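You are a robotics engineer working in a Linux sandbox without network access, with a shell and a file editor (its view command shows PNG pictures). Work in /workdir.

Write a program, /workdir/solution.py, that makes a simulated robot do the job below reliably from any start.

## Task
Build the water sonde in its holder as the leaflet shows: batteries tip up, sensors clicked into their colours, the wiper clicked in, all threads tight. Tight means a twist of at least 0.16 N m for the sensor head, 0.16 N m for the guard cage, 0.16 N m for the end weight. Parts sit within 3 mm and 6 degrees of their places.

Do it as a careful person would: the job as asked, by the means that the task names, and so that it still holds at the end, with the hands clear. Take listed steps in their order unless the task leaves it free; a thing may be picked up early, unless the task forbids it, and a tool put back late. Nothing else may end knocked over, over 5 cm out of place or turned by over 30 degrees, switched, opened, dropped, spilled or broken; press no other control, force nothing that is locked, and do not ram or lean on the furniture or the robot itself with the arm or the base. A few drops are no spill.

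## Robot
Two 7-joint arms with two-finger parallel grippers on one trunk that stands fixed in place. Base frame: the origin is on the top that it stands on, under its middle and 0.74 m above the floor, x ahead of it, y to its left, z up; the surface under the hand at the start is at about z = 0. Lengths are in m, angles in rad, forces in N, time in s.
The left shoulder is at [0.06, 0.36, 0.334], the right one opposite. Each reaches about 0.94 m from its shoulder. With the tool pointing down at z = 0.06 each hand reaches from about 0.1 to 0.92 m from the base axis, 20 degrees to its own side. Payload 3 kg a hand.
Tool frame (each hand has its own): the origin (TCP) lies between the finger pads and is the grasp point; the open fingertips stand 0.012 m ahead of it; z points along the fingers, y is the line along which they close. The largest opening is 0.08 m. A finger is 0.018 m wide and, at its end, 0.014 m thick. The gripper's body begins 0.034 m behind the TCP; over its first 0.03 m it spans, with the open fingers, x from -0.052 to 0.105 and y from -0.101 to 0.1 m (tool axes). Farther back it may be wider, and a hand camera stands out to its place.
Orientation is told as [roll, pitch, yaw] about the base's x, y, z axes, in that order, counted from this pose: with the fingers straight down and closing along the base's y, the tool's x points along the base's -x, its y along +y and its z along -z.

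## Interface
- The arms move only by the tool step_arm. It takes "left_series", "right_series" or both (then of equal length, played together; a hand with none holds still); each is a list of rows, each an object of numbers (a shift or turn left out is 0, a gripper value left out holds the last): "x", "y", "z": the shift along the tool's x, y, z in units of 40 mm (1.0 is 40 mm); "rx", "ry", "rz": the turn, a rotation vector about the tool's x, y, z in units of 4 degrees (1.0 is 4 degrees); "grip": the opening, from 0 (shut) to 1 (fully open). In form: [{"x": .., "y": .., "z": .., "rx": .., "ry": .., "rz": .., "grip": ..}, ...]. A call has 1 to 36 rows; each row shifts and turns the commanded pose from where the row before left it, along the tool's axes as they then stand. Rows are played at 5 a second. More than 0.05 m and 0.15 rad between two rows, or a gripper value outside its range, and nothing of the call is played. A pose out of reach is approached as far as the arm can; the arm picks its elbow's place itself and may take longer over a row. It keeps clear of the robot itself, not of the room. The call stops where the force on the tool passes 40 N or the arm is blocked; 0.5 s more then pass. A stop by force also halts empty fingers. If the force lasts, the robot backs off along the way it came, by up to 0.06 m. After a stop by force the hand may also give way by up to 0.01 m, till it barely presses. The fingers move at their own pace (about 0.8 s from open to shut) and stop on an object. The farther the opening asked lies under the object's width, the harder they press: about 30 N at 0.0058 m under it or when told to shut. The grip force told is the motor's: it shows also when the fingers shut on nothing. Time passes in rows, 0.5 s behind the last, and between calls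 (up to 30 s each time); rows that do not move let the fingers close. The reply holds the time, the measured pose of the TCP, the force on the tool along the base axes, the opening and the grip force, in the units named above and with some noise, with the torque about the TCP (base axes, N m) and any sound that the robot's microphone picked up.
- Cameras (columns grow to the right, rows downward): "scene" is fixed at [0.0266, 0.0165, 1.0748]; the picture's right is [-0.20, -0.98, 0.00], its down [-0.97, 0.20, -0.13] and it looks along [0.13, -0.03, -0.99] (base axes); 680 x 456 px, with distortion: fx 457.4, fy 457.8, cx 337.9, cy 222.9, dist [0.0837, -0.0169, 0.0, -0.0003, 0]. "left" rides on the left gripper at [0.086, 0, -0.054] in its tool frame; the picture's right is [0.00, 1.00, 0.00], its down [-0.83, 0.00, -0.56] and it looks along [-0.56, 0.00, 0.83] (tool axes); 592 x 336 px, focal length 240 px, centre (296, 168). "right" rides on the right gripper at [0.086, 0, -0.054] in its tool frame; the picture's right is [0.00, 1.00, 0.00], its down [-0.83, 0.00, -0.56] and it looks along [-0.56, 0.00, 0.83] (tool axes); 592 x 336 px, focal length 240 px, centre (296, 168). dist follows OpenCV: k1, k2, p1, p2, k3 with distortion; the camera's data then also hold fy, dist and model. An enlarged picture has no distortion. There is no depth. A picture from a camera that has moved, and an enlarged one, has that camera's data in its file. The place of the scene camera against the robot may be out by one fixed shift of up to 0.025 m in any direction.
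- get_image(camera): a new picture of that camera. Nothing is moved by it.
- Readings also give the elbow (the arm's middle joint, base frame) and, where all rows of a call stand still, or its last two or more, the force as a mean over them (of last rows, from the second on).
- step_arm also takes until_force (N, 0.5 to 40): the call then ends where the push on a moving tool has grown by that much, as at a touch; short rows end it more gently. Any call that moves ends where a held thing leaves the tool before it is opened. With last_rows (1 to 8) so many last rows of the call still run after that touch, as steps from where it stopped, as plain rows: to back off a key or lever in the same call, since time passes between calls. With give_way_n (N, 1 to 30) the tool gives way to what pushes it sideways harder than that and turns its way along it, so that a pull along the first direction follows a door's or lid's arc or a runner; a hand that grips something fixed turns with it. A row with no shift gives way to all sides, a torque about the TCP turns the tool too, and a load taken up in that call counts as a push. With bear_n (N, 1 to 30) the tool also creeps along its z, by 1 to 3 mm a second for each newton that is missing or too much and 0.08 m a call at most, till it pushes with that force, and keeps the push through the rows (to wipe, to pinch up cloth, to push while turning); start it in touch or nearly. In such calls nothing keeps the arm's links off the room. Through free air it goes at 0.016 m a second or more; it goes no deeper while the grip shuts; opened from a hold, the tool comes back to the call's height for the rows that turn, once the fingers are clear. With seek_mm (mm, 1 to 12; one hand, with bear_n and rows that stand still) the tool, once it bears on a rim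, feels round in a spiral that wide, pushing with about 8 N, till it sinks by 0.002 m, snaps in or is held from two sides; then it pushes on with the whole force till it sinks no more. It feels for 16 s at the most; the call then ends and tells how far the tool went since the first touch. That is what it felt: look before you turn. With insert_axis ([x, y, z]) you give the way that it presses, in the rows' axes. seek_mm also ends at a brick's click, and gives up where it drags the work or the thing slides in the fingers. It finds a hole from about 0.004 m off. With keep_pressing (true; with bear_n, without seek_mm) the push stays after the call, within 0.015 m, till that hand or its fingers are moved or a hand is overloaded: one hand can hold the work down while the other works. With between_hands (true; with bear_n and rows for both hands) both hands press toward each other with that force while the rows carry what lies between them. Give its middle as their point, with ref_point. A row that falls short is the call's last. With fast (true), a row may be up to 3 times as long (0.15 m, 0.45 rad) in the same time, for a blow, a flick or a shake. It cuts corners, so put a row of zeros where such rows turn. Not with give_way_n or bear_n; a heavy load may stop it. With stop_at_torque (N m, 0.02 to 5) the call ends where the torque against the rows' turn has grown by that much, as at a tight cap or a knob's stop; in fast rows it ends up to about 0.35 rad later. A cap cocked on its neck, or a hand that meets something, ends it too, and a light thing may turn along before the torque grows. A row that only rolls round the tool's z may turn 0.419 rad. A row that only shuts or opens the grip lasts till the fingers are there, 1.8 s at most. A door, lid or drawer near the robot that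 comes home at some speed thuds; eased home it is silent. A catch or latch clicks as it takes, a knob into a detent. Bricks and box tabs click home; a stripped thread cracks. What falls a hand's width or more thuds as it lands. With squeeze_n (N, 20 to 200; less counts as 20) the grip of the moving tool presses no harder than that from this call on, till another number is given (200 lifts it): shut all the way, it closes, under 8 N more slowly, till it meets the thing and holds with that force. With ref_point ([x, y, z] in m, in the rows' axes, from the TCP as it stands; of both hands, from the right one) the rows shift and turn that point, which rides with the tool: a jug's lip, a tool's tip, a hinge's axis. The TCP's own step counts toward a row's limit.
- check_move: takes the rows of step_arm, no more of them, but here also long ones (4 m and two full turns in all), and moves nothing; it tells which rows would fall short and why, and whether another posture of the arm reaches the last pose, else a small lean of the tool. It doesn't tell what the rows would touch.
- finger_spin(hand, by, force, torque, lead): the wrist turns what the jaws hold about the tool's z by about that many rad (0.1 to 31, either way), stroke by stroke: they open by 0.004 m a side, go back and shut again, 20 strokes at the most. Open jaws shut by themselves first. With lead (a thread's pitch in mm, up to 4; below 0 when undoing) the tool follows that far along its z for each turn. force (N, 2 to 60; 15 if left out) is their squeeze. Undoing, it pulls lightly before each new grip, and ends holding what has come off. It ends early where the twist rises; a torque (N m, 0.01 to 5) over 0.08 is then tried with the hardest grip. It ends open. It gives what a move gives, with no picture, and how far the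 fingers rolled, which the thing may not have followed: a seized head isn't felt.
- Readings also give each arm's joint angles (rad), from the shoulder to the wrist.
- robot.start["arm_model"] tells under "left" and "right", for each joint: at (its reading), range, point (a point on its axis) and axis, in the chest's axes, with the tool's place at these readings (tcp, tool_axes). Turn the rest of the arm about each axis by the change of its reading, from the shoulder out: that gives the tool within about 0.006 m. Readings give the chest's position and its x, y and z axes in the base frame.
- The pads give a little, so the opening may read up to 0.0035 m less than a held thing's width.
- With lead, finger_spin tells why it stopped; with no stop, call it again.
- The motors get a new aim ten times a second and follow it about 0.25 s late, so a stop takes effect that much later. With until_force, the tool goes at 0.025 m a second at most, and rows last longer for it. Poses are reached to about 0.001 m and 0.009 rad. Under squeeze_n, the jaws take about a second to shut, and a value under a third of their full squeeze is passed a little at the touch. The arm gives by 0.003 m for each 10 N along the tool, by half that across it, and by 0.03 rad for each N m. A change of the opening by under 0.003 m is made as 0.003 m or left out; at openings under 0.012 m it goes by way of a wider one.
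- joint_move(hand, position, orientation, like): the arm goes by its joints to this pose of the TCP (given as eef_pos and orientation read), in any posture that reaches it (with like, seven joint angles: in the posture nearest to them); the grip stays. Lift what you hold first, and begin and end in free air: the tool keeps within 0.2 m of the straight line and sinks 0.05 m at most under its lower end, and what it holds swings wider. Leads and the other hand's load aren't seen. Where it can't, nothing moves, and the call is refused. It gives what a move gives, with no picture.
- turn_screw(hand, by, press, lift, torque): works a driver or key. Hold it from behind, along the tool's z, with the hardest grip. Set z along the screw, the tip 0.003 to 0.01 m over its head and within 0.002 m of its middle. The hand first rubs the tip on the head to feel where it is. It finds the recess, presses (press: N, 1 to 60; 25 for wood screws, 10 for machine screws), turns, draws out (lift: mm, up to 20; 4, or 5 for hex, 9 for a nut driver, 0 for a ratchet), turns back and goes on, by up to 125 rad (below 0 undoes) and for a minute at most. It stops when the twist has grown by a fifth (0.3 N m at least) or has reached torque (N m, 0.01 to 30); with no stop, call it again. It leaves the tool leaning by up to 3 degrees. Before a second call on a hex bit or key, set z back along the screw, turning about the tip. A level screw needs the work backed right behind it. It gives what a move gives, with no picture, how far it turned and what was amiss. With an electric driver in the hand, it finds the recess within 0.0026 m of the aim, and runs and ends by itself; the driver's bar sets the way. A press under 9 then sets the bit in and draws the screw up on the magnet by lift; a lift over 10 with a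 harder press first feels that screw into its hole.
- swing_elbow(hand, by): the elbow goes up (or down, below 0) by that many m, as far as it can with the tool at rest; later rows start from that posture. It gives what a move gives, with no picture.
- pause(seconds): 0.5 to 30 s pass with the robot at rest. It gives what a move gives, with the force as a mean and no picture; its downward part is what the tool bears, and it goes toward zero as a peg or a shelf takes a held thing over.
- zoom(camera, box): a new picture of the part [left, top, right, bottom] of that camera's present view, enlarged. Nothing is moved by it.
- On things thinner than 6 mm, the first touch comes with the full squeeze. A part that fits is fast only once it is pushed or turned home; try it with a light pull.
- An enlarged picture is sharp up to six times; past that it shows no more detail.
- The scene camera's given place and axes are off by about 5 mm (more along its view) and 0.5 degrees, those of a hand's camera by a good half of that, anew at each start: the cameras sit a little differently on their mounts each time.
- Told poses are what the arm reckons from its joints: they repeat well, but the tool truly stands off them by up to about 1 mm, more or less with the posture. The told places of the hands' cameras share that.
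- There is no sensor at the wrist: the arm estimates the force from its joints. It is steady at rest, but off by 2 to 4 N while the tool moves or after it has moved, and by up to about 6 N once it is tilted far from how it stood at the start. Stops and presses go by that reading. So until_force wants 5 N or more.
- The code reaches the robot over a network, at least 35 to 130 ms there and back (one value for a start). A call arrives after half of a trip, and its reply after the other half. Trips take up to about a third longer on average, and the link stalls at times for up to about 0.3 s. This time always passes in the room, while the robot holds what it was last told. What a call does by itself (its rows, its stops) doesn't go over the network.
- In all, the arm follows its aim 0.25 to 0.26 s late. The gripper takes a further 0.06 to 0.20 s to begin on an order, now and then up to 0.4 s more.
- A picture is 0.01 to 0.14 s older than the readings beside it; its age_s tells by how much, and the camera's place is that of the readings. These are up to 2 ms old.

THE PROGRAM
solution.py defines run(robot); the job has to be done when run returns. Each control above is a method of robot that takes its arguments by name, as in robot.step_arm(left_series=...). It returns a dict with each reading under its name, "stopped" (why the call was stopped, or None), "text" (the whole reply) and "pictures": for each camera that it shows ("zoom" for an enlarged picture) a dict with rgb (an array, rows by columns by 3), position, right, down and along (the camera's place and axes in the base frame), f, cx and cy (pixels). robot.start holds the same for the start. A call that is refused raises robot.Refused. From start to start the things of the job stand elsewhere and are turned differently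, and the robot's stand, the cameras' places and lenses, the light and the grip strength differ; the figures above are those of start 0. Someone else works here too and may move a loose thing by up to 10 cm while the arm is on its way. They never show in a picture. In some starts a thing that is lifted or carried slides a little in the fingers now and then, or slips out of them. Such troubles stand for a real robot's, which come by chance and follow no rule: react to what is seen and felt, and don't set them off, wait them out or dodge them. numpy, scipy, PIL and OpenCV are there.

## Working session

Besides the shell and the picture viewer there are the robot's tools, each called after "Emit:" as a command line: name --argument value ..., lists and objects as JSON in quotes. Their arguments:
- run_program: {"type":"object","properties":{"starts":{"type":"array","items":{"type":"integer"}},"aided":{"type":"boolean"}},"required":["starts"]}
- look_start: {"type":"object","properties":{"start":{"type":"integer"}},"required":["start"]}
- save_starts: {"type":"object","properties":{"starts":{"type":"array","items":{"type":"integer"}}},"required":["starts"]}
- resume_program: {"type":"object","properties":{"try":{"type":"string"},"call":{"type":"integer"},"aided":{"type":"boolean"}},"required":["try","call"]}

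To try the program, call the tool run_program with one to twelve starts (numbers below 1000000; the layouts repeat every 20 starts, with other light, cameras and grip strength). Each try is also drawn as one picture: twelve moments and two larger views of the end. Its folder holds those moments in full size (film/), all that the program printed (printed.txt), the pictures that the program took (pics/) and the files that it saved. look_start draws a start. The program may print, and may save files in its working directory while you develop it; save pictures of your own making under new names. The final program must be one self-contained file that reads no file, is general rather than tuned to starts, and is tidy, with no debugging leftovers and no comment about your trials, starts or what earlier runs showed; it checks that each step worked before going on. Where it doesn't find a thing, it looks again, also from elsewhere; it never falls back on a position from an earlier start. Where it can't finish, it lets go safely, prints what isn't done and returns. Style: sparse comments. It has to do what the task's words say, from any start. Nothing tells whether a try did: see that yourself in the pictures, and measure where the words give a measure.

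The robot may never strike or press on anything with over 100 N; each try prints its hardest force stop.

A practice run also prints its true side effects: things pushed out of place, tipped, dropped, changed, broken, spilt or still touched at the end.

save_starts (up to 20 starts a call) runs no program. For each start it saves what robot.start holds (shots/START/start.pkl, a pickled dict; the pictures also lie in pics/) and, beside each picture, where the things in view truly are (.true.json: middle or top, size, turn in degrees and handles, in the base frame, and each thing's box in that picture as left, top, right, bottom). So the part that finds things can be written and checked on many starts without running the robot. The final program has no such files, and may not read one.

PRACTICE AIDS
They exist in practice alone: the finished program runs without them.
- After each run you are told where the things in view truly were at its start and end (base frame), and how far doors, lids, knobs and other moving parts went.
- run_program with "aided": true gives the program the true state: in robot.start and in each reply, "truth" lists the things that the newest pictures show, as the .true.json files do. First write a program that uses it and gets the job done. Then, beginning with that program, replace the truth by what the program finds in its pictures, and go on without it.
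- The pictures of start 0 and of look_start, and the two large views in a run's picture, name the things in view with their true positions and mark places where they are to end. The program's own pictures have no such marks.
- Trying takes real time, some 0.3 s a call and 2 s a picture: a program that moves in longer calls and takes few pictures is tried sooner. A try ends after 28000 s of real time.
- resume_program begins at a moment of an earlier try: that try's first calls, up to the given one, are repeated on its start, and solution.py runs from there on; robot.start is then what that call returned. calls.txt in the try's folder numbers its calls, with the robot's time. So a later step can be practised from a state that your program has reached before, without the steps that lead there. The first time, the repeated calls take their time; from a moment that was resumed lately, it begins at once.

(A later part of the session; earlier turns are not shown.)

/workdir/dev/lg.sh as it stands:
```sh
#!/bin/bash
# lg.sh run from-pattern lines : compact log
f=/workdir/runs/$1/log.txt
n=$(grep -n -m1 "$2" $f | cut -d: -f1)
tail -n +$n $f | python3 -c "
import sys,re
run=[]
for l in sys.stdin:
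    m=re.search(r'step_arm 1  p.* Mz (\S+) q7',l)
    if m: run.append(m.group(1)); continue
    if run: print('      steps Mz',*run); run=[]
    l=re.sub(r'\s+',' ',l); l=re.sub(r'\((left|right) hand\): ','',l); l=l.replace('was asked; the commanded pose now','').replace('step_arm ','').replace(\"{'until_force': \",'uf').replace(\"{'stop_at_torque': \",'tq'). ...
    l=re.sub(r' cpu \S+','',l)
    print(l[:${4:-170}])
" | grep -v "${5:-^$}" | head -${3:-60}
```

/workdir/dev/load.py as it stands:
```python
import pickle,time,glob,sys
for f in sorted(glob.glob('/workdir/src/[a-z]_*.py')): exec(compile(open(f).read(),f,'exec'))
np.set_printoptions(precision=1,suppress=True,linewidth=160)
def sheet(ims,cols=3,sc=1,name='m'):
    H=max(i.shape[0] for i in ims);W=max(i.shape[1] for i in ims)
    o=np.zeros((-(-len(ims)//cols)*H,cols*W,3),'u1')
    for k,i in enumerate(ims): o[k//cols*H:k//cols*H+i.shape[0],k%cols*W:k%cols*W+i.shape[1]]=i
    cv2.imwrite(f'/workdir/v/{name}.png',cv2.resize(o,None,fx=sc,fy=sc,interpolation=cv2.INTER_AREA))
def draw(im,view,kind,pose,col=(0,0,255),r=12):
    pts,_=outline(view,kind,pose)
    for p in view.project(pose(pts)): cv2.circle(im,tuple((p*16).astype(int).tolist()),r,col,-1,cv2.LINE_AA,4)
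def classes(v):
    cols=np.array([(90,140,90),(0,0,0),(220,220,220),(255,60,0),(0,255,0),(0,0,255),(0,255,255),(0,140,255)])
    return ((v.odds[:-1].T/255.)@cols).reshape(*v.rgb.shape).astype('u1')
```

Emit:
run_program --starts '[308,309,310,311,312,313,314,315,316,317,318,319]' --aided true

```text
start 308: the program ran to its end; ended at 1547 s after 847 calls; force stops 0; side effects: none; picture: runs/042_start308/film.png
truly, at the start (base frame, m): battery housing middle [0.343, -0.089, 0.037], turned 121.0 degrees; green battery middle [0.21, 0.159, 0.025], turned 70.0 degrees; green battery middle [0.382, 0.161, 0.025], turned 66.0 degrees; green battery middle [0.146, 0.137, 0.025], turned 45.0 degrees; green battery middle [0.357, 0.416, 0.025], turned 154.0 degrees; drying capsule middle [0.246, 0.261, 0.036], turned -89.0 degrees; sensor head middle [0.277, 0.155, 0.029], turned 98.0 degrees; acidity sensor middle [0.242, -0.245, 0.032], turned -90.0 degrees; conductivity sensor middle [0.298, -0.29, 0.036], turned -90.0 degrees; oxygen sensor middle [0.242, -0.29, 0.04], turned -90.0 degrees; turbidity sensor middle [0.298, -0.245, 0.044], turned -90.0 degrees; wiper middle [0.142, 0.042, 0.006], turned -48.0 degrees; guard cage middle [0.155, -0.212, 0.029], turned 79.0 degrees; end weight middle [0.393, -0.222, 0.01], turned -129.0 degrees; leaflet middle [0.551, 0.059, 0.133], turned -83.0 degrees; sample bottle middle [0.66, -0.42, 0.068], turned -107.0 degrees
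truly, at the end (base frame, m): battery housing middle [0.28, 0.0, 0.045], turned -179.0 degrees; sensor head middle [0.28, 0.0, 0.099], turned -163.0 degrees; acidity sensor middle [0.264, -0.005, 0.144], turned 44.0 degrees; conductivity sensor middle [0.285, -0.016, 0.148], turned 121.0 degrees; oxygen sensor middle [0.296, 0.005, 0.152], turned -88.0 degrees; turbidity sensor middle [0.275, 0.016, 0.156], turned -44.0 degrees; wiper middle [0.28, 0.0, 0.164], turned -163.0 degrees; guard cage middle [0.28, 0.0, 0.165], turned -21.0 degrees; end weight middle [0.28, 0.0, 0.218], turned -127.0 degrees
drops {'drying capsule': 'carry', 'sensor head': 'carry', 'guard cage': 'carry'}
Trying again: the drying capsule left the right hand.
Trying again: no hand can get at the drying capsule.
Trying again: no hand can get at the drying capsule.
Trying again: the guard cage left the left hand.
The sonde is built.

start 309: the program ran to its end; ended at 1503 s after 781 calls; force stops 0; side effects: none; picture: runs/042_start309/film.png
truly, at the start (base frame, m): battery housing middle [0.451, 0.158, 0.037], turned 52.0 degrees; green battery middle [0.516, 0.364, 0.025], turned 16.0 degrees; green battery middle [0.364, 0.189, 0.025], turned -114.0 degrees; green battery middle [0.499, 0.323, 0.025], turned -152.0 degrees; green battery middle [0.298, 0.289, 0.025], turned -61.0 degrees; drying capsule middle [0.414, 0.253, 0.036], turned -76.0 degrees; sensor head middle [0.235, 0.07, 0.029], turned 35.0 degrees; acidity sensor middle [0.392, -0.125, 0.032], turned -96.0 degrees; conductivity sensor middle [0.443, -0.176, 0.036], turned -96.0 degrees; oxygen sensor middle [0.387, -0.17, 0.04], turned -96.0 degrees; turbidity sensor middle [0.447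, -0.131, 0.044], turned -96.0 degrees; wiper middle [0.145, -0.222, 0.006], turned 123.0 degrees; guard cage middle [0.503, -0.023, 0.029], turned -141.0 degrees; end weight middle [0.372, -0.41, 0.01], turned 0.0 degrees; leaflet middle [0.687, 0.077, 0.133], turned -87.0 degrees; cell block middle [0.402, 0.297, 0.012], turned -76.0 degrees
truly, at the end (base frame, m): battery housing middle [0.38, 0.05, 0.045], turned 1.0 degrees; green battery middle [0.365, 0.05, 0.073], turned 33.0 degrees; sensor head middle [0.38, 0.05, 0.099], turned 46.0 degrees; acidity sensor middle [0.391, 0.062, 0.144], turned 159.0 degrees; conductivity sensor middle [0.368, 0.062, 0.148], turned 129.0 degrees; oxygen sensor middle [0.369, 0.038, 0.152], turned 40.0 degrees; wiper middle [0.38, 0.05, 0.164], turned 48.0 degrees; guard cage middle [0.38, 0.05, 0.165], turned -164.0 degrees; end weight middle [0.38, 0.05, 0.218], turned 29.0 degrees
drops {'red sensor': 'lift', 'battery housing': 'over', 'battery': 'carry'}
Trying again: the battery housing left the right hand.
Trying again: the battery housing stands 8 mm too high.
Trying again: the battery left the right hand.
Trying again: the red sensor left the right hand.
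Trying again: the fingers missed the wiper.
Trying again: the guard cage has its plain end down.
The sonde is built.

start 310: the program ran to its end; ended at 2104 s after 1322 calls; force stops 0; side effects: none; picture: runs/042_start310/film.png
truly, at the start (base frame, m): battery housing middle [0.181, 0.063, 0.037], turned 97.0 degrees; green battery middle [0.33, 0.178, 0.025], turned -33.0 degrees; green battery middle [0.477, 0.117, 0.025], turned 59.0 degrees; green battery middle [0.614, 0.188, 0.025], turned 86.0 degrees; green battery middle [0.393, 0.248, 0.025], turned 111.0 degrees; drying capsule middle [0.337, 0.026, 0.036], turned -119.0 degrees; sensor head middle [0.302, -0.22, 0.029], turned 14.0 degrees; acidity sensor middle [0.246, -0.326, 0.032], turned -88.0 degrees; conductivity sensor middle [0.304, -0.369, 0.036], turned -88.0 degrees; oxygen sensor middle [0.248, -0.371, 0.04], turned -88.0 degrees; turbidity sensor middle [0.302, -0.324, 0.044], turned -88.0 degrees; wiper middle [0.443, -0.319, 0.006], turned -165.0 degrees; guard cage middle [0.477, -0.514, 0.029], turned 60.0 degrees; end weight middle [0.489, -0.016, 0.01], turned 111.0 degrees; leaflet middle [0.679, -0.122, 0.133], turned -95.0 degrees; cell block middle [0.359, 0.065, 0.012], turned -119.0 degrees
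truly, at the end (base frame, m): battery housing middle [0.38, -0.1, 0.045], turned 91.0 degrees; green battery middle [0.38, -0.116, 0.073], turned 31.0 degrees; green battery middle [0.365, -0.101, 0.073], turned 119.0 degrees; green battery middle [0.395, -0.1, 0.073], turned -126.0 degrees; sensor head middle [0.38, -0.1, 0.099], turned 47.0 degrees; acidity sensor middle [0.391, -0.088, 0.144], turned -84.0 degrees; conductivity sensor middle [0.368, -0.089, 0.148], turned 34.0 degrees; oxygen sensor middle [0.369, -0.112, 0.152], turned -10.0 degrees; turbidity sensor middle [0.392, -0.111, 0.156], turned -145.0 degrees; wiper middle [0.38, -0.1, 0.164], turned -125.0 degrees; guard cage middle [0.38, -0.1, 0.165], turned -178.0 degrees; end weight middle [0.54, 0.069, 0.029], turned 159.0 degrees
drops {'end weight': 'carry', 'red sensor': 'lift', 'white sensor': 'lift'}
Trying again: the red sensor left the left hand.
Trying again: the white sensor left the left hand.
Trying again: the end weight left the left hand.
Trying again: the end weight is nowhere to be seen.
Trying again: the end weight is nowhere to be seen.
Trying again: the end weight is not where it was.
Trying again: the end weight is nowhere to be seen.
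Trying again: the end weight is nowhere to be seen.
Trying again: the end weight is not where it was.
Trying again: the end weight is not where it was.
Trying again: the end weight is nowhere to be seen.
Trying again: the end weight is not where it was.
Stopped: the end weight could not be fitted.
Not done: end weight.

start 311: the program ran to its end; ended at 1490 s after 820 calls; force stops 0; side effects: none; picture: runs/042_start311/film.png
truly, at the start (base frame, m): battery housing middle [0.196, 0.054, 0.037], turned -114.0 degrees; green battery middle [0.185, 0.177, 0.025], turned -135.0 degrees; green battery middle [0.245, 0.191, 0.025], turned -47.0 degrees; green battery middle [0.584, 0.142, 0.025], turned -50.0 degrees; green battery middle [0.464, 0.149, 0.025], turned -109.0 degrees; drying capsule middle [0.37, 0.135, 0.036], turned -90.0 degrees; sensor head middle [0.261, -0.12, 0.029], turned 153.0 degrees; acidity sensor middle [0.224, -0.355, 0.032], turned -63.0 degrees; conductivity sensor middle [0.295, -0.369, 0.036], turned -63.0 degrees; oxygen sensor middle [0.245, -0.395, 0.04], turned -63.0 degrees; turbidity sensor middle [0.274, -0.329, 0.044], turned -63.0 degrees; wiper middle [0.469, -0.358, 0.006], turned -173.0 degrees; guard cage middle [0.508, -0.101, 0.029], turned 70.0 degrees; end weight middle [0.336, -0.25, 0.01], turned 174.0 degrees; sensor block middle [0.27, -0.382, 0.015], turned -63.0 degrees; leaflet middle [0.682, -0.097, 0.133], turned -91.0 degrees
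truly, at the end (base frame, m): battery housing middle [0.38, -0.1, 0.045], turned -180.0 degrees; green battery middle [0.381, -0.085, 0.073], turned 130.0 degrees; green battery middle [0.365, -0.1, 0.073], turned 102.0 degrees; sensor head middle [0.38, -0.1, 0.099], turned 151.0 degrees; acidity sensor middle [0.366, -0.092, 0.144], turned 47.0 degrees; conductivity sensor middle [0.372, -0.115, 0.148], turned 69.0 degrees; oxygen sensor middle [0.395, -0.108, 0.152], turned -90.0 degrees; turbidity sensor middle [0.388, -0.086, 0.156], turned 12.0 degrees; wiper middle [0.38, -0.1, 0.164], turned 150.0 degrees; guard cage middle [0.548, -0.112, 0.029], turned -22.0 degrees; end weight middle [0.336, -0.25, 0.01], turned 174.0 degrees
drops {'red sensor': 'lift', 'guard cage': 'carry', 'drying capsule': 'over'}
Trying again: the drying capsule left the right hand.
Trying again: the red sensor left the left hand.
Trying again: the guard cage left the left hand.
Trying again: no hand can get at the guard cage.
Trying again: no hand can get at the guard cage.
Trying again: no hand can get at the guard cage.
Trying again: no hand can get at the guard cage.
Trying again: no hand can get at the guard cage.
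Trying again: no hand can get at the guard cage.
Trying again: no hand can get at the guard cage.
Trying again: no hand can get at the guard cage.
Trying again: no hand can get at the guard cage.
Stopped: the guard cage could not be fitted.
Not done: guard cage, end weight.

start 312: the program ran to its end; ended at 1230 s after 699 calls; force stops 1, the hardest at 40 N; side effects: none; picture: runs/042_start312/film.png
truly, at the start (base frame, m): battery housing middle [0.492, 0.176, 0.037], turned 78.0 degrees; green battery middle [0.494, 0.29, 0.025], turned 137.0 degrees; green battery middle [0.471, 0.114, 0.025], turned -43.0 degrees; green battery middle [0.427, 0.181, 0.025], turned 51.0 degrees; green battery middle [0.464, -0.052, 0.025], turned -173.0 degrees; drying capsule middle [0.324, 0.331, 0.036], turned -113.0 degrees; sensor head middle [0.181, 0.185, 0.029], turned 119.0 degrees; acidity sensor middle [0.341, -0.113, 0.032], turned -90.0 degrees; conductivity sensor middle [0.397, -0.158, 0.036], turned -90.0 degrees; oxygen sensor middle [0.341, -0.158, 0.04], turned -90.0 degrees; turbidity sensor middle [0.397, -0.113, 0.044], turned -90.0 degrees; wiper middle [0.485, -0.249, 0.006], turned -116.0 degrees; guard cage middle [0.267, -0.357, 0.029], turned -122.0 degrees; end weight middle [0.228, -0.21, 0.01], turned -155.0 degrees; sample bottle middle [0.76, -0.37, 0.068], turned -107.0 degrees; leaflet middle [0.669, 0.031, 0.133], turned -95.0 degrees
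truly, at the end (base frame, m): battery housing middle [0.38, 0.05, 0.045], turned 90.0 degrees; sensor head middle [0.38, 0.05, 0.099], turned 90.0 degrees; conductivity sensor middle [0.363, 0.05, 0.148], turned 74.0 degrees; oxygen sensor middle [0.38, 0.033, 0.152], turned 44.0 degrees; turbidity sensor middle [0.396, 0.05, 0.156], turned -101.0 degrees; wiper middle [0.38, 0.05, 0.164], turned 91.0 degrees; guard cage middle [0.38, 0.05, 0.165], turned 53.0 degrees; end weight middle [0.38, 0.05, 0.218], turned -155.0 degrees
drops {'white sensor': 'lift', 'wiper': 'carry', 'sensor head': 'over'}
Trying again: the battery housing stands 3 mm too high.
Trying again: the sensor head left the right hand.
Trying again: the white sensor left the left hand.
Trying again: the wiper left the right hand.
Trying again: the fingers missed the guard cage.
The sonde is built.

start 313: the program ran to its end; ended at 1220 s after 646 calls; force stops 1, the hardest at 40 N; side effects: none; picture: runs/042_start313/film.png
truly, at the start (base frame, m): battery housing middle [0.408, -0.051, 0.037], turned -125.0 degrees; green battery middle [0.155, 0.243, 0.025], turned -85.0 degrees; green battery middle [0.433, 0.088, 0.025], turned 75.0 degrees; green battery middle [0.359, 0.186, 0.025], turned -163.0 degrees; green battery middle [0.158, -0.017, 0.025], turned -143.0 degrees; drying capsule middle [0.256, 0.175, 0.036], turned -87.0 degrees; sensor head middle [0.323, 0.07, 0.029], turned 82.0 degrees; acidity sensor middle [0.142, -0.194, 0.032], turned -70.0 degrees; conductivity sensor middle [0.21, -0.218, 0.036], turned -70.0 degrees; oxygen sensor middle [0.157, -0.237, 0.04], turned -70.0 degrees; turbidity sensor middle [0.195, -0.175, 0.044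], turned -70.0 degrees; wiper middle [0.428, -0.186, 0.006], turned 150.0 degrees; guard cage middle [0.381, -0.349, 0.029], turned -125.0 degrees; end weight middle [0.34, -0.17, 0.01], turned -65.0 degrees; leaflet middle [0.591, 0.033, 0.133], turned -89.0 degrees; sample bottle middle [0.66, -0.47, 0.068], turned -107.0 degrees
truly, at the end (base frame, m): battery housing middle [0.28, -0.05, 0.045], turned 180.0 degrees; sensor head middle [0.28, -0.05, 0.099], turned 105.0 degrees; acidity sensor middle [0.276, -0.034, 0.144], turned -26.0 degrees; conductivity sensor middle [0.265, -0.055, 0.148], turned 37.0 degrees; oxygen sensor middle [0.285, -0.066, 0.152], turned -130.0 degrees; turbidity sensor middle [0.296, -0.046, 0.156], turned -70.0 degrees; wiper middle [0.488, 0.387, 0.006], turned 173.0 degrees; guard cage middle [0.381, -0.349, 0.029], turned -125.0 degrees; end weight middle [0.34, -0.17, 0.01], turned -65.0 degrees
drops {'white sensor': 'lift', 'wiper': 'lift', 'red sensor': 'over'}
Trying again: the red sensor left the left hand.
Trying again: the white sensor left the left hand.
Trying again: the wiper left the right hand.
Trying again: the hands find no room to pass the wiper.
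Trying again: the hands find no room to pass the wiper.
Trying again: the hands find no room to pass the wiper.
Trying again: the hands find no room to pass the wiper.
Trying again: the hands find no room to pass the wiper.
Trying again: the hands find no room to pass the wiper.
Trying again: the hands find no room to pass the wiper.
Trying again: the hands find no room to pass the wiper.
Trying again: the hands find no room to pass the wiper.
Stopped: the wiper could not be fitted.
Not done: wiper, guard cage, end weight.

start 314: the program ran to its end; ended at 1436 s after 749 calls; force stops 1, the hardest at 40 N; side effects: none; picture: runs/042_start314/film.png
truly, at the start (base frame, m): battery housing middle [0.5, 0.143, 0.037], turned 9.0 degrees; green battery middle [0.512, 0.203, 0.025], turned 28.0 degrees; green battery middle [0.515, -0.049, 0.025], turned 34.0 degrees; green battery middle [0.177, 0.172, 0.025], turned 117.0 degrees; green battery middle [0.35, 0.432, 0.025], turned 66.0 degrees; drying capsule middle [0.388, 0.229, 0.036], turned -95.0 degrees; sensor head middle [0.377, -0.137, 0.029], turned -128.0 degrees; acidity sensor middle [0.232, -0.186, 0.032], turned -103.0 degrees; conductivity sensor middle [0.276, -0.243, 0.036], turned -103.0 degrees; oxygen sensor middle [0.221, -0.23, 0.04], turned -103.0 degrees; turbidity sensor middle [0.286, -0.199, 0.044], turned -103.0 degrees; wiper middle [0.388, -0.371, 0.006], turned -139.0 degrees; guard cage middle [0.33, 0.158, 0.029], turned 127.0 degrees; end weight middle [0.262, 0.039, 0.01], turned -78.0 degrees; cell block middle [0.392, 0.274, 0.012], turned -95.0 degrees; leaflet middle [0.689, -0.042, 0.133], turned -94.0 degrees
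truly, at the end (base frame, m): battery housing middle [0.38, 0.0, 0.045], turned 91.0 degrees; green battery middle [0.38, 0.016, 0.073], turned 57.0 degrees; green battery middle [0.395, 0.0, 0.073], turned -174.0 degrees; sensor head middle [0.38, 0.0, 0.099], turned -119.0 degrees; acidity sensor middle [0.372, -0.014, 0.144], turned -86.0 degrees; conductivity sensor middle [0.394, -0.008, 0.148], turned 61.0 degrees; oxygen sensor middle [0.388, 0.015, 0.152], turned -28.0 degrees; turbidity sensor middle [0.366, 0.008, 0.156], turned -27.0 degrees; wiper middle [0.38, 0.0, 0.164], turned -117.0 degrees; guard cage middle [0.38, 0.0, 0.165], turned -30.0 degrees; end weight middle [0.38, 0.0, 0.218], turned -97.0 degrees
drops {'sensor head': 'lift', 'battery housing': 'carry', 'end weight': 'lift'}
Trying again: the battery housing left the right hand.
Trying again: the sensor head left the left hand.
Trying again: the end weight left the right hand.
The sonde is built.

start 315: the program ran to its end; ended at 1717 s after 905 calls; force stops 0; side effects: none; picture: runs/042_start315/film.png
truly, at the start (base frame, m): battery housing middle [0.462, -0.035, 0.037], turned -106.0 degrees; green battery middle [0.439, 0.135, 0.025], turned 160.0 degrees; green battery middle [0.214, -0.083, 0.025], turned -160.0 degrees; green battery middle [0.272, 0.014, 0.025], turned -141.0 degrees; green battery middle [0.261, -0.032, 0.025], turned 145.0 degrees; drying capsule middle [0.255, 0.117, 0.036], turned -100.0 degrees; sensor head middle [0.141, -0.134, 0.029], turned 142.0 degrees; acidity sensor middle [0.347, -0.29, 0.032], turned -68.0 degrees; conductivity sensor middle [0.415, -0.311, 0.036], turned -68.0 degrees; oxygen sensor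 middle [0.363, -0.332, 0.04], turned -68.0 degrees; turbidity sensor middle [0.399, -0.27, 0.044], turned -68.0 degrees; wiper middle [0.216, -0.527, 0.006], turned 88.0 degrees; guard cage middle [0.426, -0.15, 0.029], turned 121.0 degrees; end weight middle [0.239, -0.249, 0.01], turned -43.0 degrees; leaflet middle [0.615, -0.069, 0.133], turned -91.0 degrees; sensor block middle [0.389, -0.322, 0.015], turned -68.0 degrees
truly, at the end (base frame, m): battery housing middle [0.33, -0.1, 0.045], turned -89.0 degrees; sensor head middle [0.33, -0.1, 0.099], turned -163.0 degrees; acidity sensor middle [0.347, -0.29, 0.032], turned -68.0 degrees; conductivity sensor middle [0.415, -0.311, 0.036], turned -68.0 degrees; oxygen sensor middle [0.363, -0.332, 0.04], turned -68.0 degrees; turbidity sensor middle [0.399, -0.27, 0.044], turned -68.0 degrees; wiper middle [0.216, -0.527, 0.006], turned 88.0 degrees; guard cage middle [0.426, -0.15, 0.029], turned 121.0 degrees; end weight middle [0.239, -0.249, 0.01], turned -43.0 degrees
drops {'end weight': 'lift', 'battery': 'carry', 'guard cage': 'carry'}
Trying again: the battery left the right hand.
Trying again: the battery left the left hand.
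Trying again: the battery left the right hand.
Trying again: the battery left the right hand.
Trying again: the red sensor is not where it was.
Trying again: the red sensor is not where it was.
Trying again: the red sensor is not where it was.
Trying again: the red sensor is not where it was.
Trying again: the red sensor is not where it was.
Trying again: the red sensor is not where it was.
Trying again: the red sensor is not where it was.
Trying again: the red sensor is not where it was.
Trying again: the red sensor is not where it was.
Trying again: the red sensor is not where it was.
Stopped: the red sensor could not be fitted.
Not done: red sensor, yellow sensor, green sensor, white sensor, wiper, guard cage, end weight.

start 316: the program ran to its end; ended at 1548 s after 972 calls; force stops 1, the hardest at 40 N; side effects: none; picture: runs/042_start316/film.png
truly, at the start (base frame, m): battery housing middle [0.455, 0.181, 0.037], turned 134.0 degrees; green battery middle [0.264, 0.23, 0.025], turned 24.0 degrees; green battery middle [0.277, 0.086, 0.025], turned 117.0 degrees; green battery middle [0.29, 0.309, 0.025], turned -74.0 degrees; green battery middle [0.383, 0.182, 0.025], turned 173.0 degrees; drying capsule middle [0.388, 0.28, 0.036], turned -90.0 degrees; sensor head middle [0.225, 0.011, 0.029], turned -64.0 degrees; acidity sensor middle [0.428, -0.22, 0.032], turned -95.0 degrees; conductivity sensor middle [0.48, -0.269, 0.036], turned -95.0 degrees; oxygen sensor middle [0.424, -0.265, 0.04], turned -95.0 degrees; turbidity sensor middle [0.484, -0.225, 0.044], turned -95.0 degrees; wiper middle [0.304, -0.238, 0.006], turned 88.0 degrees; guard cage middle [0.46, -0.02, 0.029], turned -160.0 degrees; end weight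 middle [0.349, -0.14, 0.01], turned 64.0 degrees; leaflet middle [0.688, 0.026, 0.133], turned -89.0 degrees; cell block middle [0.389, 0.325, 0.012], turned -90.0 degrees
truly, at the end (base frame, m): battery housing middle [0.38, 0.05, 0.045], turned 91.0 degrees; sensor head middle [0.38, 0.05, 0.099], turned -29.0 degrees; acidity sensor middle [0.385, 0.043, 0.134], turned 71.0 degrees; conductivity sensor middle [0.48, -0.269, 0.036], turned -95.0 degrees; oxygen sensor middle [0.424, -0.265, 0.04], turned -95.0 degrees; turbidity sensor middle [0.483, -0.225, 0.044], turned -95.0 degrees; wiper middle [0.304, -0.238, 0.006], turned 88.0 degrees; guard cage middle [0.46, -0.02, 0.029], turned -160.0 degrees; end weight middle [0.349, -0.14, 0.01], turned 64.0 degrees
drops {'red sensor': 'lift', 'sensor head': 'lift', 'end weight': 'over'}
Trying again: the sensor head left the right hand.
Trying again: the red sensor left the left hand.
Trying again: the red sensor does not go in.
Trying again: the red sensor is not in its seat.
Trying again: the red sensor is nowhere to be seen.
Trying again: the red sensor is nowhere to be seen.
Trying again: the red sensor is nowhere to be seen.
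Trying again: the red sensor is nowhere to be seen.
Trying again: the red sensor is nowhere to be seen.
Trying again: the red sensor is nowhere to be seen.
Trying again: the red sensor is nowhere to be seen.
Stopped: the red sensor could not be fitted.
Not done: red sensor, yellow sensor, green sensor, white sensor, wiper, guard cage, end weight.

start 317: the program ran to its end; ended at 1373 s after 717 calls; force stops 0; side effects: none; picture: runs/042_start317/film.png
truly, at the start (base frame, m): battery housing middle [0.495, 0.216, 0.037], turned -106.0 degrees; green battery middle [0.277, 0.24, 0.025], turned 157.0 degrees; green battery middle [0.29, 0.327, 0.025], turned -5.0 degrees; green battery middle [0.314, 0.158, 0.025], turned 38.0 degrees; green battery middle [0.4, 0.415, 0.025], turned 147.0 degrees; drying capsule middle [0.374, 0.231, 0.036], turned -96.0 degrees; sensor head middle [0.233, 0.143, 0.029], turned -111.0 degrees; acidity sensor middle [0.387, -0.195, 0.032], turned -70.0 degrees; conductivity sensor middle [0.455, -0.218, 0.036], turned -70.0 degrees; oxygen sensor middle [0.403, -0.237, 0.04], turned -70.0 degrees; turbidity sensor middle [0.44, -0.176, 0.044], turned -70.0 degrees; wiper middle [0.529, -0.045, 0.006], turned -161.0 degrees; guard cage middle [0.119, -0.097, 0.029], turned 111.0 degrees; end weight middle [0.536, -0.373, 0.01], turned 28.0 degrees; leaflet middle [0.692, 0.02, 0.133], turned -92.0 degrees; cell block middle [0.378, 0.276, 0.012], turned -96.0 degrees
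truly, at the end (base frame, m): battery housing middle [0.38, 0.05, 0.045], turned -89.0 degrees; sensor head middle [0.38, 0.05, 0.099], turned -149.0 degrees; acidity sensor middle [0.366, 0.042, 0.144], turned 49.0 degrees; conductivity sensor middle [0.388, 0.036, 0.148], turned 125.0 degrees; oxygen sensor middle [0.394, 0.058, 0.152], turned -25.0 degrees; turbidity sensor middle [0.372, 0.064, 0.156], turned -10.0 degrees; wiper middle [0.38, 0.05, 0.164], turned 29.0 degrees; guard cage middle [0.38, 0.05, 0.165], turned 166.0 degrees; end weight middle [0.38, 0.05, 0.218], turned 29.0 degrees
drops {'end weight': 'lift', 'red sensor': 'lift', 'drying capsule': 'lift'}
Trying again: the drying capsule left the right hand.
Trying again: the red sensor left the left hand.
Trying again: the end weight left the right hand.
The sonde is built.

start 318: the program ran to its end; ended at 1234 s after 669 calls; force stops 0; side effects: none; picture: runs/042_start318/film.png
truly, at the start (base frame, m): battery housing middle [0.245, -0.063, 0.037], turned 8.0 degrees; green battery middle [0.535, 0.335, 0.025], turned -71.0 degrees; green battery middle [0.491, 0.224, 0.025], turned -33.0 degrees; green battery middle [0.369, 0.146, 0.025], turned 24.0 degrees; green battery middle [0.25, -0.004, 0.025], turned -110.0 degrees; drying capsule middle [0.287, 0.235, 0.036], turned -112.0 degrees; sensor head middle [0.43, 0.228, 0.029], turned -14.0 degrees; acidity sensor middle [0.289, -0.268, 0.032], turned -120.0 degrees; conductivity sensor middle [0.314, -0.335, 0.036], turned -120.0 degrees; oxygen sensor middle [0.266, -0.307, 0.04], turned -120.0 degrees; turbidity sensor middle [0.337, -0.297, 0.044], turned -120.0 degrees; wiper middle [0.453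, -0.134, 0.006], turned 74.0 degrees; guard cage middle [0.487, 0.056, 0.029], turned -71.0 degrees; end weight middle [0.315, -0.171, 0.01], turned 34.0 degrees; sensor block middle [0.29, -0.321, 0.015], turned -120.0 degrees; leaflet middle [0.683, 0.052, 0.133], turned -86.0 degrees
truly, at the end (base frame, m): battery housing middle [0.38, 0.0, 0.045], turned 1.0 degrees; green battery middle [0.395, 0.0, 0.073], turned -159.0 degrees; green battery middle [0.365, -0.001, 0.073], turned -48.0 degrees; sensor head middle [0.38, 0.0, 0.099], turned -14.0 degrees; acidity sensor middle [0.396, -0.004, 0.144], turned -134.0 degrees; conductivity sensor middle [0.384, 0.016, 0.148], turned -27.0 degrees; oxygen sensor middle [0.364, 0.004, 0.152], turned 2.0 degrees; turbidity sensor middle [0.376, -0.016, 0.156], turned 160.0 degrees; wiper middle [0.38, 0.0, 0.164], turned 168.0 degrees; guard cage middle [0.38, 0.0, 0.165], turned 16.0 degrees; end weight middle [0.38, 0.0, 0.218], turned 57.0 degrees
drops {'drying capsule': 'lift', 'sensor head': 'over', 'white sensor': 'lift'}
Trying again: the drying capsule left the right hand.
Trying again: the sensor head left the left hand.
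Trying again: the white sensor left the left hand.
The sonde is built.

start 319: the program ran to its end; ended at 1831 s after 966 calls; force stops 0; side effects: none; picture: runs/042_start319/film.png
truly, at the start (base frame, m): battery housing middle [0.489, -0.047, 0.037], turned -116.0 degrees; green battery middle [0.162, 0.29, 0.025], turned 116.0 degrees; green battery middle [0.378, 0.452, 0.025], turned -16.0 degrees; green battery middle [0.435, 0.167, 0.025], turned -23.0 degrees; green battery middle [0.383, 0.144, 0.025], turned -91.0 degrees; drying capsule middle [0.434, 0.286, 0.036], turned -67.0 degrees; sensor head middle [0.252, 0.096, 0.029], turned -10.0 degrees; acidity sensor middle [0.334, -0.114, 0.032], turned -111.0 degrees; conductivity sensor middle [0.37, -0.177, 0.036], turned -111.0 degrees; oxygen sensor middle [0.318, -0.156, 0.04], turned -111.0 degrees; turbidity sensor middle [0.386, -0.135, 0.044], turned -111.0 degrees; wiper middle [0.292, -0.358, 0.006], turned 23.0 degrees; guard cage middle [0.498, 0.079, 0.029], turned -47.0 degrees; end weight middle [0.22, -0.01, 0.01], turned 73.0 degrees; leaflet middle [0.683, -0.053, 0.133], turned -93.0 degrees; sample bottle middle [0.76, -0.37, 0.068], turned -107.0 degrees
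truly, at the end (base frame, m): battery housing middle [0.38, 0.05, 0.045], turned -89.0 degrees; sensor head middle [0.38, 0.05, 0.099], turned 16.0 degrees; acidity sensor middle [0.396, 0.054, 0.144], turned -40.0 degrees; conductivity sensor middle [0.375, 0.066, 0.148], turned 10.0 degrees; oxygen sensor middle [0.364, 0.045, 0.152], turned -5.0 degrees; turbidity sensor middle [0.384, 0.034, 0.156], turned -111.0 degrees; wiper middle [0.38, 0.05, 0.164], turned 16.0 degrees; guard cage middle [0.38, 0.05, 0.165], turned 113.0 degrees; end weight middle [0.38, 0.05, 0.218], turned 71.0 degrees
drops {'battery': 'lift', 'red sensor': 'carry', 'guard cage': 'over'}
Trying again: the battery left the right hand.
Trying again: no hand can get at the battery.
Trying again: the red sensor left the left hand.
Trying again: the red sensor is not where it was.
Trying again: the guard cage left the left hand.
Trying again: the guard cage does not get tight.
Trying again: the guard cage has its plain end down.
The sonde is built.
```

```bash
cd /workdir && dev/lg.sh 042_start315 "build red sensor" 22 190; echo; dev/lg.sh 042_start313 "DROP wiper" 40 200
```

```text
[513 952s] build red sensor 
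[513 952s] plan_pick red sensor left end [ 346.8 -273. 36.1] yaw -97 cost 1.24 q [ 1.1 0.7 0. 1.6 -0. 0.9 -0.5](0.0, (0, 0, 0), 0.02) 
[517 971s] measure 109 red sensor NONE 0.33 
[517 971s] !! TROUBLE in fetch : the red sensor is not where it was 
[517 971s] find_on_thread red sensor 
[517 971s] search red sensor 
[525 988s] best red sensor 0.74 [ 380.6 -285.3 29. ] up 0 
[525 988s] plan_pick red sensor left end [ 360.7 -287.7 36.1] yaw 162 cost 1.75 q [ 1.1 0.7 -0. 1.5 -0. 0.9 -2.3](0.0, (0, 0, -25), 0.02) 
[535 1015s] measure 111 red sensor NONE 0.3 
[535 1015s] !! TROUBLE in fetch : the red sensor is not where it was 
[535 1015s] find_on_thread red sensor 
[535 1015s] search red sensor 
[535 1015s] survey 
[571 1062s] best block 0.91 [265.5 161. 0. ] up 1 
[571 1062s] best block 0.86 [ 389.6 -326.8 0. ] up 1 
[571 1062s] best guard cage 0.81 [ 404.6 -105.5 29. ] up 0 
[571 1062s] best end weight 0.90 [ 238.9 -246.8 0. ] up 1 
[571 1062s] best red sensor 0.76 [ 342.9 -253.1 29. ] up 0 
[571 1062s] best yellow sensor 0.00 
[571 1062s] best green sensor 0.00 
[571 1062s] best white sensor 0.66 [311.5 172.6 5. ] up 1 
[571 1062s] best wiper 0.69 [ 171.4 -522.3 4.8] up 0 

[511 922s] DROP wiper lift [ 425. -190.9 86.8] 
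[513 925s] !! TROUBLE in fetch : the wiper left the right hand 
[515 927s] find_on_thread wiper 
[515 927s] search wiper 
[518 931s] best wiper 0.77 [ 382.2 -220.9 4.8] up 0 
[518 931s] plan_pick wiper left end [ 415.2 -198.2 13.2] yaw 35 cost 0.59 q [ 1. 0.6 -0. 1.8 -0. 0.7 1.6](0.0, (0, 0, 0), 0.02) 
[527 952s] best wiper 1.00 [ 383.4 -221.3 4.8] up 0 
[527 952s] fit 75 wiper 0.55 moved [0.8 0.1 0. ] err [ 1.7 0.9 -0.1] tilt 88.7/88 yaw 125/126 
[531 962s] hand_over left wiper 
[531 962s] !! TROUBLE in plan_handover : the hands find no room to pass the wiper 
[531 962s] put_down 
[536 981s] l 33 uf6} p [486.9 382.6 13.3] F [-0.2 -0.7 -0.8] Mz -0.11 q7 1.346 w 0.0089 g 25.9 row 33 TOUCH  
[538 984s] plan_pick wiper left end [486.9 382.6 13.3] yaw 81 cost 0.50 q [-0.1 0.1 -0. 2.6 -0. 0.4 1.4](0.0, (0, 0, 0), 0.02) 
[542 987s] best wiper 1.00 [480.8 342.3 4.8] up 0 
[542 987s] fit 76 wiper 0.52 moved [ 0.2 -0.8 -0.1] err [ 0.2 1.7 -0.1] tilt 88.7/88 yaw 171/171 
[546 996s] hand_over left wiper 
[546 996s] !! TROUBLE in plan_handover : the hands find no room to pass the wiper 
[546 996s] put_down 
[549 1009s] l 33 uf6} p [487. 382.2 13.5] F [ 1.2 -0.5 -0.3] Mz -0.09 q7 1.321 w 0.0089 g 26.3 row 33 TOUCH  
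[551 1012s] plan_pick wiper left end [487. 382.2 13.4] yaw 81 cost 0.50 q [-0.1 0.1 -0. 2.6 -0. 0.4 1.4](0.0, (0, 0, 0), 0.02) 
[555 1015s] best wiper 1.00 [481.6 343. 4.8] up 0 
[555 1015s] fit 77 wiper 0.53 moved [ 0.5 0.4 -0.3] err [ 0.6 1.5 -0.1] tilt 88.7/88 yaw 171/171 
[559 1025s] hand_over left wiper 
[559 1025s] !! TROUBLE in plan_handover : the hands find no room to pass the wiper 
[559 1025s] put_down 
[562 1038s] l 33 uf6} p [486.8 382.6 13.5] F [0.3 0. 0.2] Mz -0.02 q7 1.37 w 0.0089 g 26.3 row 33 TOUCH  
[564 1041s] plan_pick wiper left end [486.8 382.6 13.4] yaw 82 cost 0.50 q [-0.1 0.1 -0. 2.6 -0. 0.4 1.4](0.0, (0, 0, 0), 0.02) 
[568 1044s] best wiper 1.00 [481.9 342.6 4.8] up 0 
[568 1044s] fit 78 wiper 0.51 moved [ 0.6 -0.4 -0.3] err [ 0.4 1.1 -0.1] tilt 88.7/88 yaw 172/172 
[572 1053s] hand_over left wiper 
[572 1053s] !! TROUBLE in plan_handover : the hands find no room to pass the wiper 
[572 1053s] put_down 
[575 1066s] l 33 uf6} p [487.3 382.3 12.9] F [-0.4 -0.7 0.8] Mz -0.21 q7 1.346 w 0.0091 g 25.9 row 33 TOUCH  
[577 1069s] plan_pick wiper left end [487.3 382.3 13.2] yaw 82 cost 0.50 q [-0.1 0.1 -0. 2.6 -0. 0.4 1.4](0.0, (0, 0, 0), 0.02) 
[581 1072s] best wiper 1.00 [482.4 343.1 4.8] up 0 
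[581 1072s] fit 79 wiper 0.51 moved [0.5 0.4 0.3] err [ 0.7 1.7 -0.1] tilt 88.7/88 yaw 172/172 
[585 1081s] hand_over left wiper 
[585 1081s] !! TROUBLE in plan_handover : the hands find no room to pass the wiper 
[585 1081s] put_down 
[588 1094s] l 33 uf6} p [487.3 382.5 13.2] F [ 0.3 -0.2 -0.5] Mz 0.0 q7 1.353 w 0.0091 g 26.1 row 33 TOUCH  
```

```bash
cd /workdir && dev/lg.sh 042_start316 "DROP red" 50 200; grep -n "block\|red sensor" runs/042_start315/log.txt | head -8 | cut -c1-150
```

```text
[334 576s] DROP red sensor lift [ 425.6 -217.9 97.6] 
[336 579s] !! TROUBLE in fetch : the red sensor left the left hand 
[338 582s] find_on_thread red sensor 
[338 582s] search red sensor 
[346 598s] best red sensor 0.84 [ 431.5 -216.9 5. ] up 1 
[346 598s] plan_pick red sensor right end [ 428.9 -218.4 54. ] yaw 30 cost 0.53 q [ 0.4 -0.1 0. 2.7 0. 0.5 -0.2](0.003, (0, 0, 0), 0.02) 
[350 607s] best red sensor 1.00 [ 429.1 -219.5 5. ] up 1 
[350 607s] fit 63 acidity sensor 0.74 moved [-2.4 -2. 0. ] err [ 0.2 0. -0.5] tilt 1.1/11 yaw -0/-106 
[357 620s] held 64 acidity sensor 0.44 0.56 1 hold [-2.5 -0.2 48.3] d [-0.1 -0.2 -0.7] deg [ 0.1 -0.1 0. ] err [ 0. -0.5 0.5] tilt 0.2/10 yaw 137/2 
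[357 620s] fit 64 sensor head 0.75 moved [ 0.1 -0. 0. ] err [ 0.4 -0.7 0.4] tilt 0.0/0 yaw -28/-28 
[360 624s] held 65 acidity sensor 0.52 0.69 3 hold [-2.3 0.1 48.1] d [ 0.1 0.1 -0.9] deg [-0.1 0.1 0. ] err [-0.3 -0.4 1.2] tilt 0.3/10 yaw 137/2 
[360 624s] fit 65 sensor head 0.82 moved [-0.5 0.2 0. ] err [-0.1 -0.5 0.4] tilt 0.0/0 yaw -28/-28 
[362 626s] r 8 uf8} p [396.9 39.8 176.6] F [-0.9 -0.2 0.7] Mz 0.15 q7 -1.529 w 0.0111 g 31.2 row 5 TOUCH  
[364 627s] held 66 acidity sensor 0.57 0.72 3 hold [-2.1 0. 48.3] d [ 0.3 0. -0.7] deg [-0. 0.4 0. ] err [-0.3 -0.5 0.8] tilt 0.6/10 yaw 137/2 
[364 627s] fit 66 sensor head 0.84 moved [ 0.2 -0. 0. ] err [ 0.2 -0.5 0.4] tilt 0.0/0 yaw -28/-29 
[367 631s] r 8 uf8} p [397.3 39.5 176.7] F [-0.6 1.1 0.8] Mz 0.12 q7 -1.546 w 0.0111 g 30.8 row 5 TOUCH  
[370 634s] r 8 uf8} p [398.7 38.7 176.6] F [ 0. -0.7 -0.1] Mz 0.29 q7 -1.539 w 0.0111 g 31.4 row 5 TOUCH  
[373 638s] r 8 uf8} p [396. 41.1 176.1] F [ 1.5 -0.8 0.7] Mz 0.07 q7 -1.534 w 0.0111 g 30.5 row 6 TOUCH  
[379 643s] r 8 uf8} p [395.6 38.9 176.4] F [0.3 0.7 0.7] Mz 0.17 q7 -1.543 w 0.0111 g 31.2 row 4 TOUCH  
[385 649s] r 8 uf8} p [399. 40.7 176.6] F [ 0.8 -1. -1. ] Mz 0.22 q7 -1.536 w 0.0111 g 30.8 row 6 TOUCH  
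[389 653s] r 8 uf8} p [400.4 36.2 175.6] F [1.4 0.5 0.1] Mz 0.05 q7 -1.546 w 0.0111 g 30.9 row 5 TOUCH  
[392 657s] r 7 uf8} p [394. 43.4 175.2] F [-0.6 0.6 0.4] Mz 0.1 q7 -1.531 w 0.0111 g 30.9 row 6 TOUCH  
[393 658s] !! TROUBLE in insert : the red sensor does not go in 
[397 661s] held 67 acidity sensor 0.49 0.56 3 hold [-1.9 -0. 48.5] d [ 0.5 -0. -0.5] deg [ 0. 0.5 -0. ] err [-2.1 1.3 -0.8] tilt 0.4/18 yaw 152/16 
[397 661s] fit 67 sensor head 0.74 moved [ 0.5 -0.2 0. ] err [ 0.6 -0.7 0.4] tilt 0.0/0 yaw -28/-29 
[400 664s] held 68 acidity sensor 0.45 0.45 0 hold [-2.2 0. 48.3] d [ 0.2 0. -0.7] deg [ 0. 0.3 -0. ] err [-1.9 1.2 -0.7] tilt 0.2/17 yaw 152/16 
[400 664s] fit 68 sensor head 0.80 moved [-0.4 -0.1 0. ] err [ 0.2 -0.8 0.4] tilt 0.0/0 yaw -28/-29 
[402 667s] r 8 uf8} p [397.9 39.6 174.9] F [ 1.4 -1.3 -0.5] Mz 0.11 q7 -1.787 w 0.0111 g 31.0 row 6 TOUCH  
[404 668s] held 69 acidity sensor 0.48 0.48 0 hold [-1.9 -0. 48.7] d [ 0.5 -0. -0.3] deg [ 0. 0.5 -0. ] err [-2.1 1. -1. ] tilt 0.2/18 yaw 152/16 
[404 668s] fit 69 sensor head 0.78 moved [0. 0.2 0. ] err [ 0.3 -0.6 0.4] tilt 0.0/0 yaw -28/-29 
[407 672s] r 7 uf8} p [397.6 40.2 174.7] F [ 1. -0.4 -0.3] Mz 0.11 q7 -1.785 w 0.0111 g 30.8 row 5 TOUCH  
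[410 676s] r 7 uf8} p [399.3 39.3 165.5] F [ 1.4 -2.4 0.8] Mz 0.14 q7 -1.794 w 0.0111 g 31.4 row 7 TOUCH  
[417 687s] !! TROUBLE in touch_top : the red sensor is not in its seat 
[417 687s] find_on_thread red sensor 
[417 687s] search red sensor 
[417 687s] survey 
[450 734s] REFUSED joint_move it found no way there; nothing moved [ 416.1 -633. 613.6] [-1. -0.4 0.3 1.8 0. 1.6 -1.6] 
[458 742s] best block 0.93 [388.7 324.2 0. ] up 1 
[458 742s] best block 0.90 [ 452.5 -268.1 0. ] up 1 
[458 742s] best guard cage 0.82 [413.8 -38.8 29. ] up 0 
[458 742s] best end weight 0.95 [ 349.5 -139. 0. ] up 1 
[458 742s] best red sensor 0.00 
[458 742s] best yellow sensor 0.93 [ 480.2 -268.6 5. ] up 1 
[458 742s] best green sensor 0.96 [ 424.7 -264.1 5. ] up 1 
[458 742s] best white sensor 0.91 [ 483.3 -224.6 5. ] up 1 
[458 742s] best wiper 0.80 [ 258.6 -236. 4.8] up 0 
[458 742s] best red sensor 0.00 
[475 773s] best red sensor 0.00 
[475 773s] best red sensor 0.00 
[494 798s] best red sensor 0.27 [ 808.3 -410.3 6. ] up 0 
14:[80 116s]   best block 0.89 [ 389.5 -322.2    0. ] up 1 cpu 1.8
15:[80 116s]   best block 0.88 [263.5 157.1   0. ] up 1 cpu 1.7
21:[80 116s]   best red sensor 0.89 [ 346.7 -289.9    5. ] up 1 cpu 0.1
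92:[205 365s]   best block 0.89 [263.8 161.4   0. ] up 1 cpu 2.7
93:[205 365s]   best block 0.90 [ 389.8 -324.6    0. ] up 1 cpu 2.9
97:[205 365s]   best red sensor 0.00  cpu 0.1
106:[205 365s]   best red sensor 0.79 [ 364.8 -261.    29. ] up 0 cpu 0.8
128:[327 582s]   best block 0.94 [263.5 161.5   0. ] up 1 cpu 5.0
```

```bash
cd /workdir && cat dev/p2.py | head -50; cat dev/p4.py | head -40; ls runs/042_start313 | grep state | tail -4
```

```text
# planner test on saved worlds
exec(open('dev/load.py').read()); sys.path.insert(0,'dev')
from fake import Fake
def world_job(n):
    things,model,_=pickle.load(open(f'worlds/{n}.pkl','rb'))
    F=Fake(n,globals()); J=Job(F)
    TT=J.world.things if len(things[0])==3 else J.world.things[:9]+J.world.batteries+[J.world.wiper]+J.world.sensors
    for t,(p,l,*_) in zip(TT,things):
        t.pose=None if p is None else Pose(*p)
        if t.name=='block' and l<.025: t.kind=BLOCKS[0]
    for a in J.arms: F.set(a.name,PARK)
    J.link.call('pause',seconds=0)
    return F,J
def at(J,F,way):
    arm=J.approach(way); arm.aim=arm.pose; arm.go(way.end); return arm
def play(n):
    s=''
    F,J=world_job(n); out=[]; t0=time.time()
    C=J.crowded(); out.append(str({p.name:round(float(c),1) for p,c in C.items()}))
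    def order():
        for step in J.world.steps:
            while left:=[p for p in step if p.seat is None]:
                yield next((p for p in left if len(left)==1 or J.pick_cost(p)<DETOUR),left[0])
    for part in order():
        try:
            C.pop(part,None)
            for p,later in list(C.items()):
                if J.pick_cost(p,True)+1<later:
                    del C[p]; way,style=J.plan_pick(p,True); arm=at(J,F,way); arm.open(held_width(p.kind,way.hold)); arm.part,p.hold=p,way.hold; J.leave(arm)
                    w=J.plan_detour(arm,p); at(J,F,w); arm.disown(); arm.open(w.opening); J.leave(arm); out.append(f"MOVE {p.name}{style[1]}{np.round(p.middle[:2],2)}")
            way,style=J.plan_pick(part); arm=at(J,F,way); arm.open(held_width(part.kind,way.hold)); arm.part,part.hold=part,way.hold; J.leave(arm)
            s=f"{part.name[:3]}:{arm.name[0]}{way.cost:.1f}"+(str(style[1]) if any(style[1]) else '')+('g' if style[2]<.02 else '')
            e=J.plan_entry(arm,part,part.hold)
            if e is None and not takings(part.kind,part.hold):
                w=J.plan_detour(arm,part); at(J,F,w); arm.disown(); arm.open(w.opening); J.leave(arm); s+=f"REST{np.round(part.middle[:2],2)}"
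                way,style=J.plan_pick(part); arm=at(J,F,way); arm.open(held_width(part.kind,way.hold)); arm.part,part.hold=part,way.hold; J.leave(arm)
                s+=f"{arm.name[0]}{way.cost:.1f}"+(str(style[1]) if any(style[1]) else ''); e=J.plan_entry(arm,part,part.hold)
            if e is None:
                q,w=J.plan_handover(arm,part); J.travel(arm,q); tk=at(J,F,w); arm.disown(); tk.part,part.hold=part,w.hold; tk.open(held_width(part.kind,w.hold))
                arm.aim=arm.pose; arm.go(arm.aim.moved(-.06*arm.aim.axis)); J.park(arm); arm=tk; s+=f">z{w.end.p[2]:.2f},{w.cost:.1f}"; e=J.plan_entry(arm,part,part.hold)
            at(J,F,e); arm.disown().seat=e.seat; part.pose=part.carrier.pose@e.seat; arm.open(e.opening); J.leave(arm); s+=f"/{e.cost:.1f}"
            if part.joint=='thread':
                w,sw=J.plan_strokes(part,1); arm=at(J,F,w); arm.roll(sw); J.leave(arm); s+=f" {arm.name[0]}{sw:.1f}"
            at(J,F,(w:=J.plan_touch(part))); J.leave(w.arm)
            if part is J.world.head: J.world.shift(part,part.pose@upright(0*Z,n*1.0))
            out.append(s)
        except Trouble as e:
            out.append(f'!!{s} {part.name}: {e}'); break
    print(n,*out,f'sim {F.t:.0f}s cpu {time.time()-t0:.0f}',flush=True)
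if __name__=='__main__':
# where do the grasps of one part fail
src=open('dev/p2.py').read().split("if __name__")[0]; exec(src)
n,name=int(sys.argv[1]),sys.argv[2]
F,J=world_job(n)
for t in J.world.things: print(t.name, np.round(t.middle*1e3), end='; ')
print()
for part in [p for p in J.world.parts if p.name==name][-1 if len(sys.argv)<4 else int(sys.argv[3]):][:1]:
  with J.world.at_turn_of(part):
    print(part.middle, part.pose.axis)
    for arm in J.arms:
        ob=J.obstacles(arm,PARK,[part])
        for leans in LEANS:
          for lean in leans:
           for gap,off in itertools.product((.02,),(0,.007,-.007)):
            W=grasps(part.kind,part.pose,off,lean,gap)
            if not W: continue
            p=np.array([w.end.p for w in W]); r=np.array([w.end.r for w in W])
            fs=foot_slack(p,r,W[0].opening,arm.chain.shoulder); hs=hand_slack(p,r,W[0].opening,ob.points)
            k=np.minimum(fs,hs).argmax()
            P=passable(arm,ob,W)
            if min(fs[k],hs[k])>-.002 or P: print(arm.name,lean,off,len(W),'foot %.1f hand %.1f'%(fs[k]*1e3,hs[k]*1e3),np.round(W[k].end.p*1e3),len(P),P and round(P[0].cost,2))
state_0418_insert_green_sensor.pkl
state_0436_build_white_sensor.pkl
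state_0469_insert_white_sensor.pkl
state_0499_build_wiper.pkl
```

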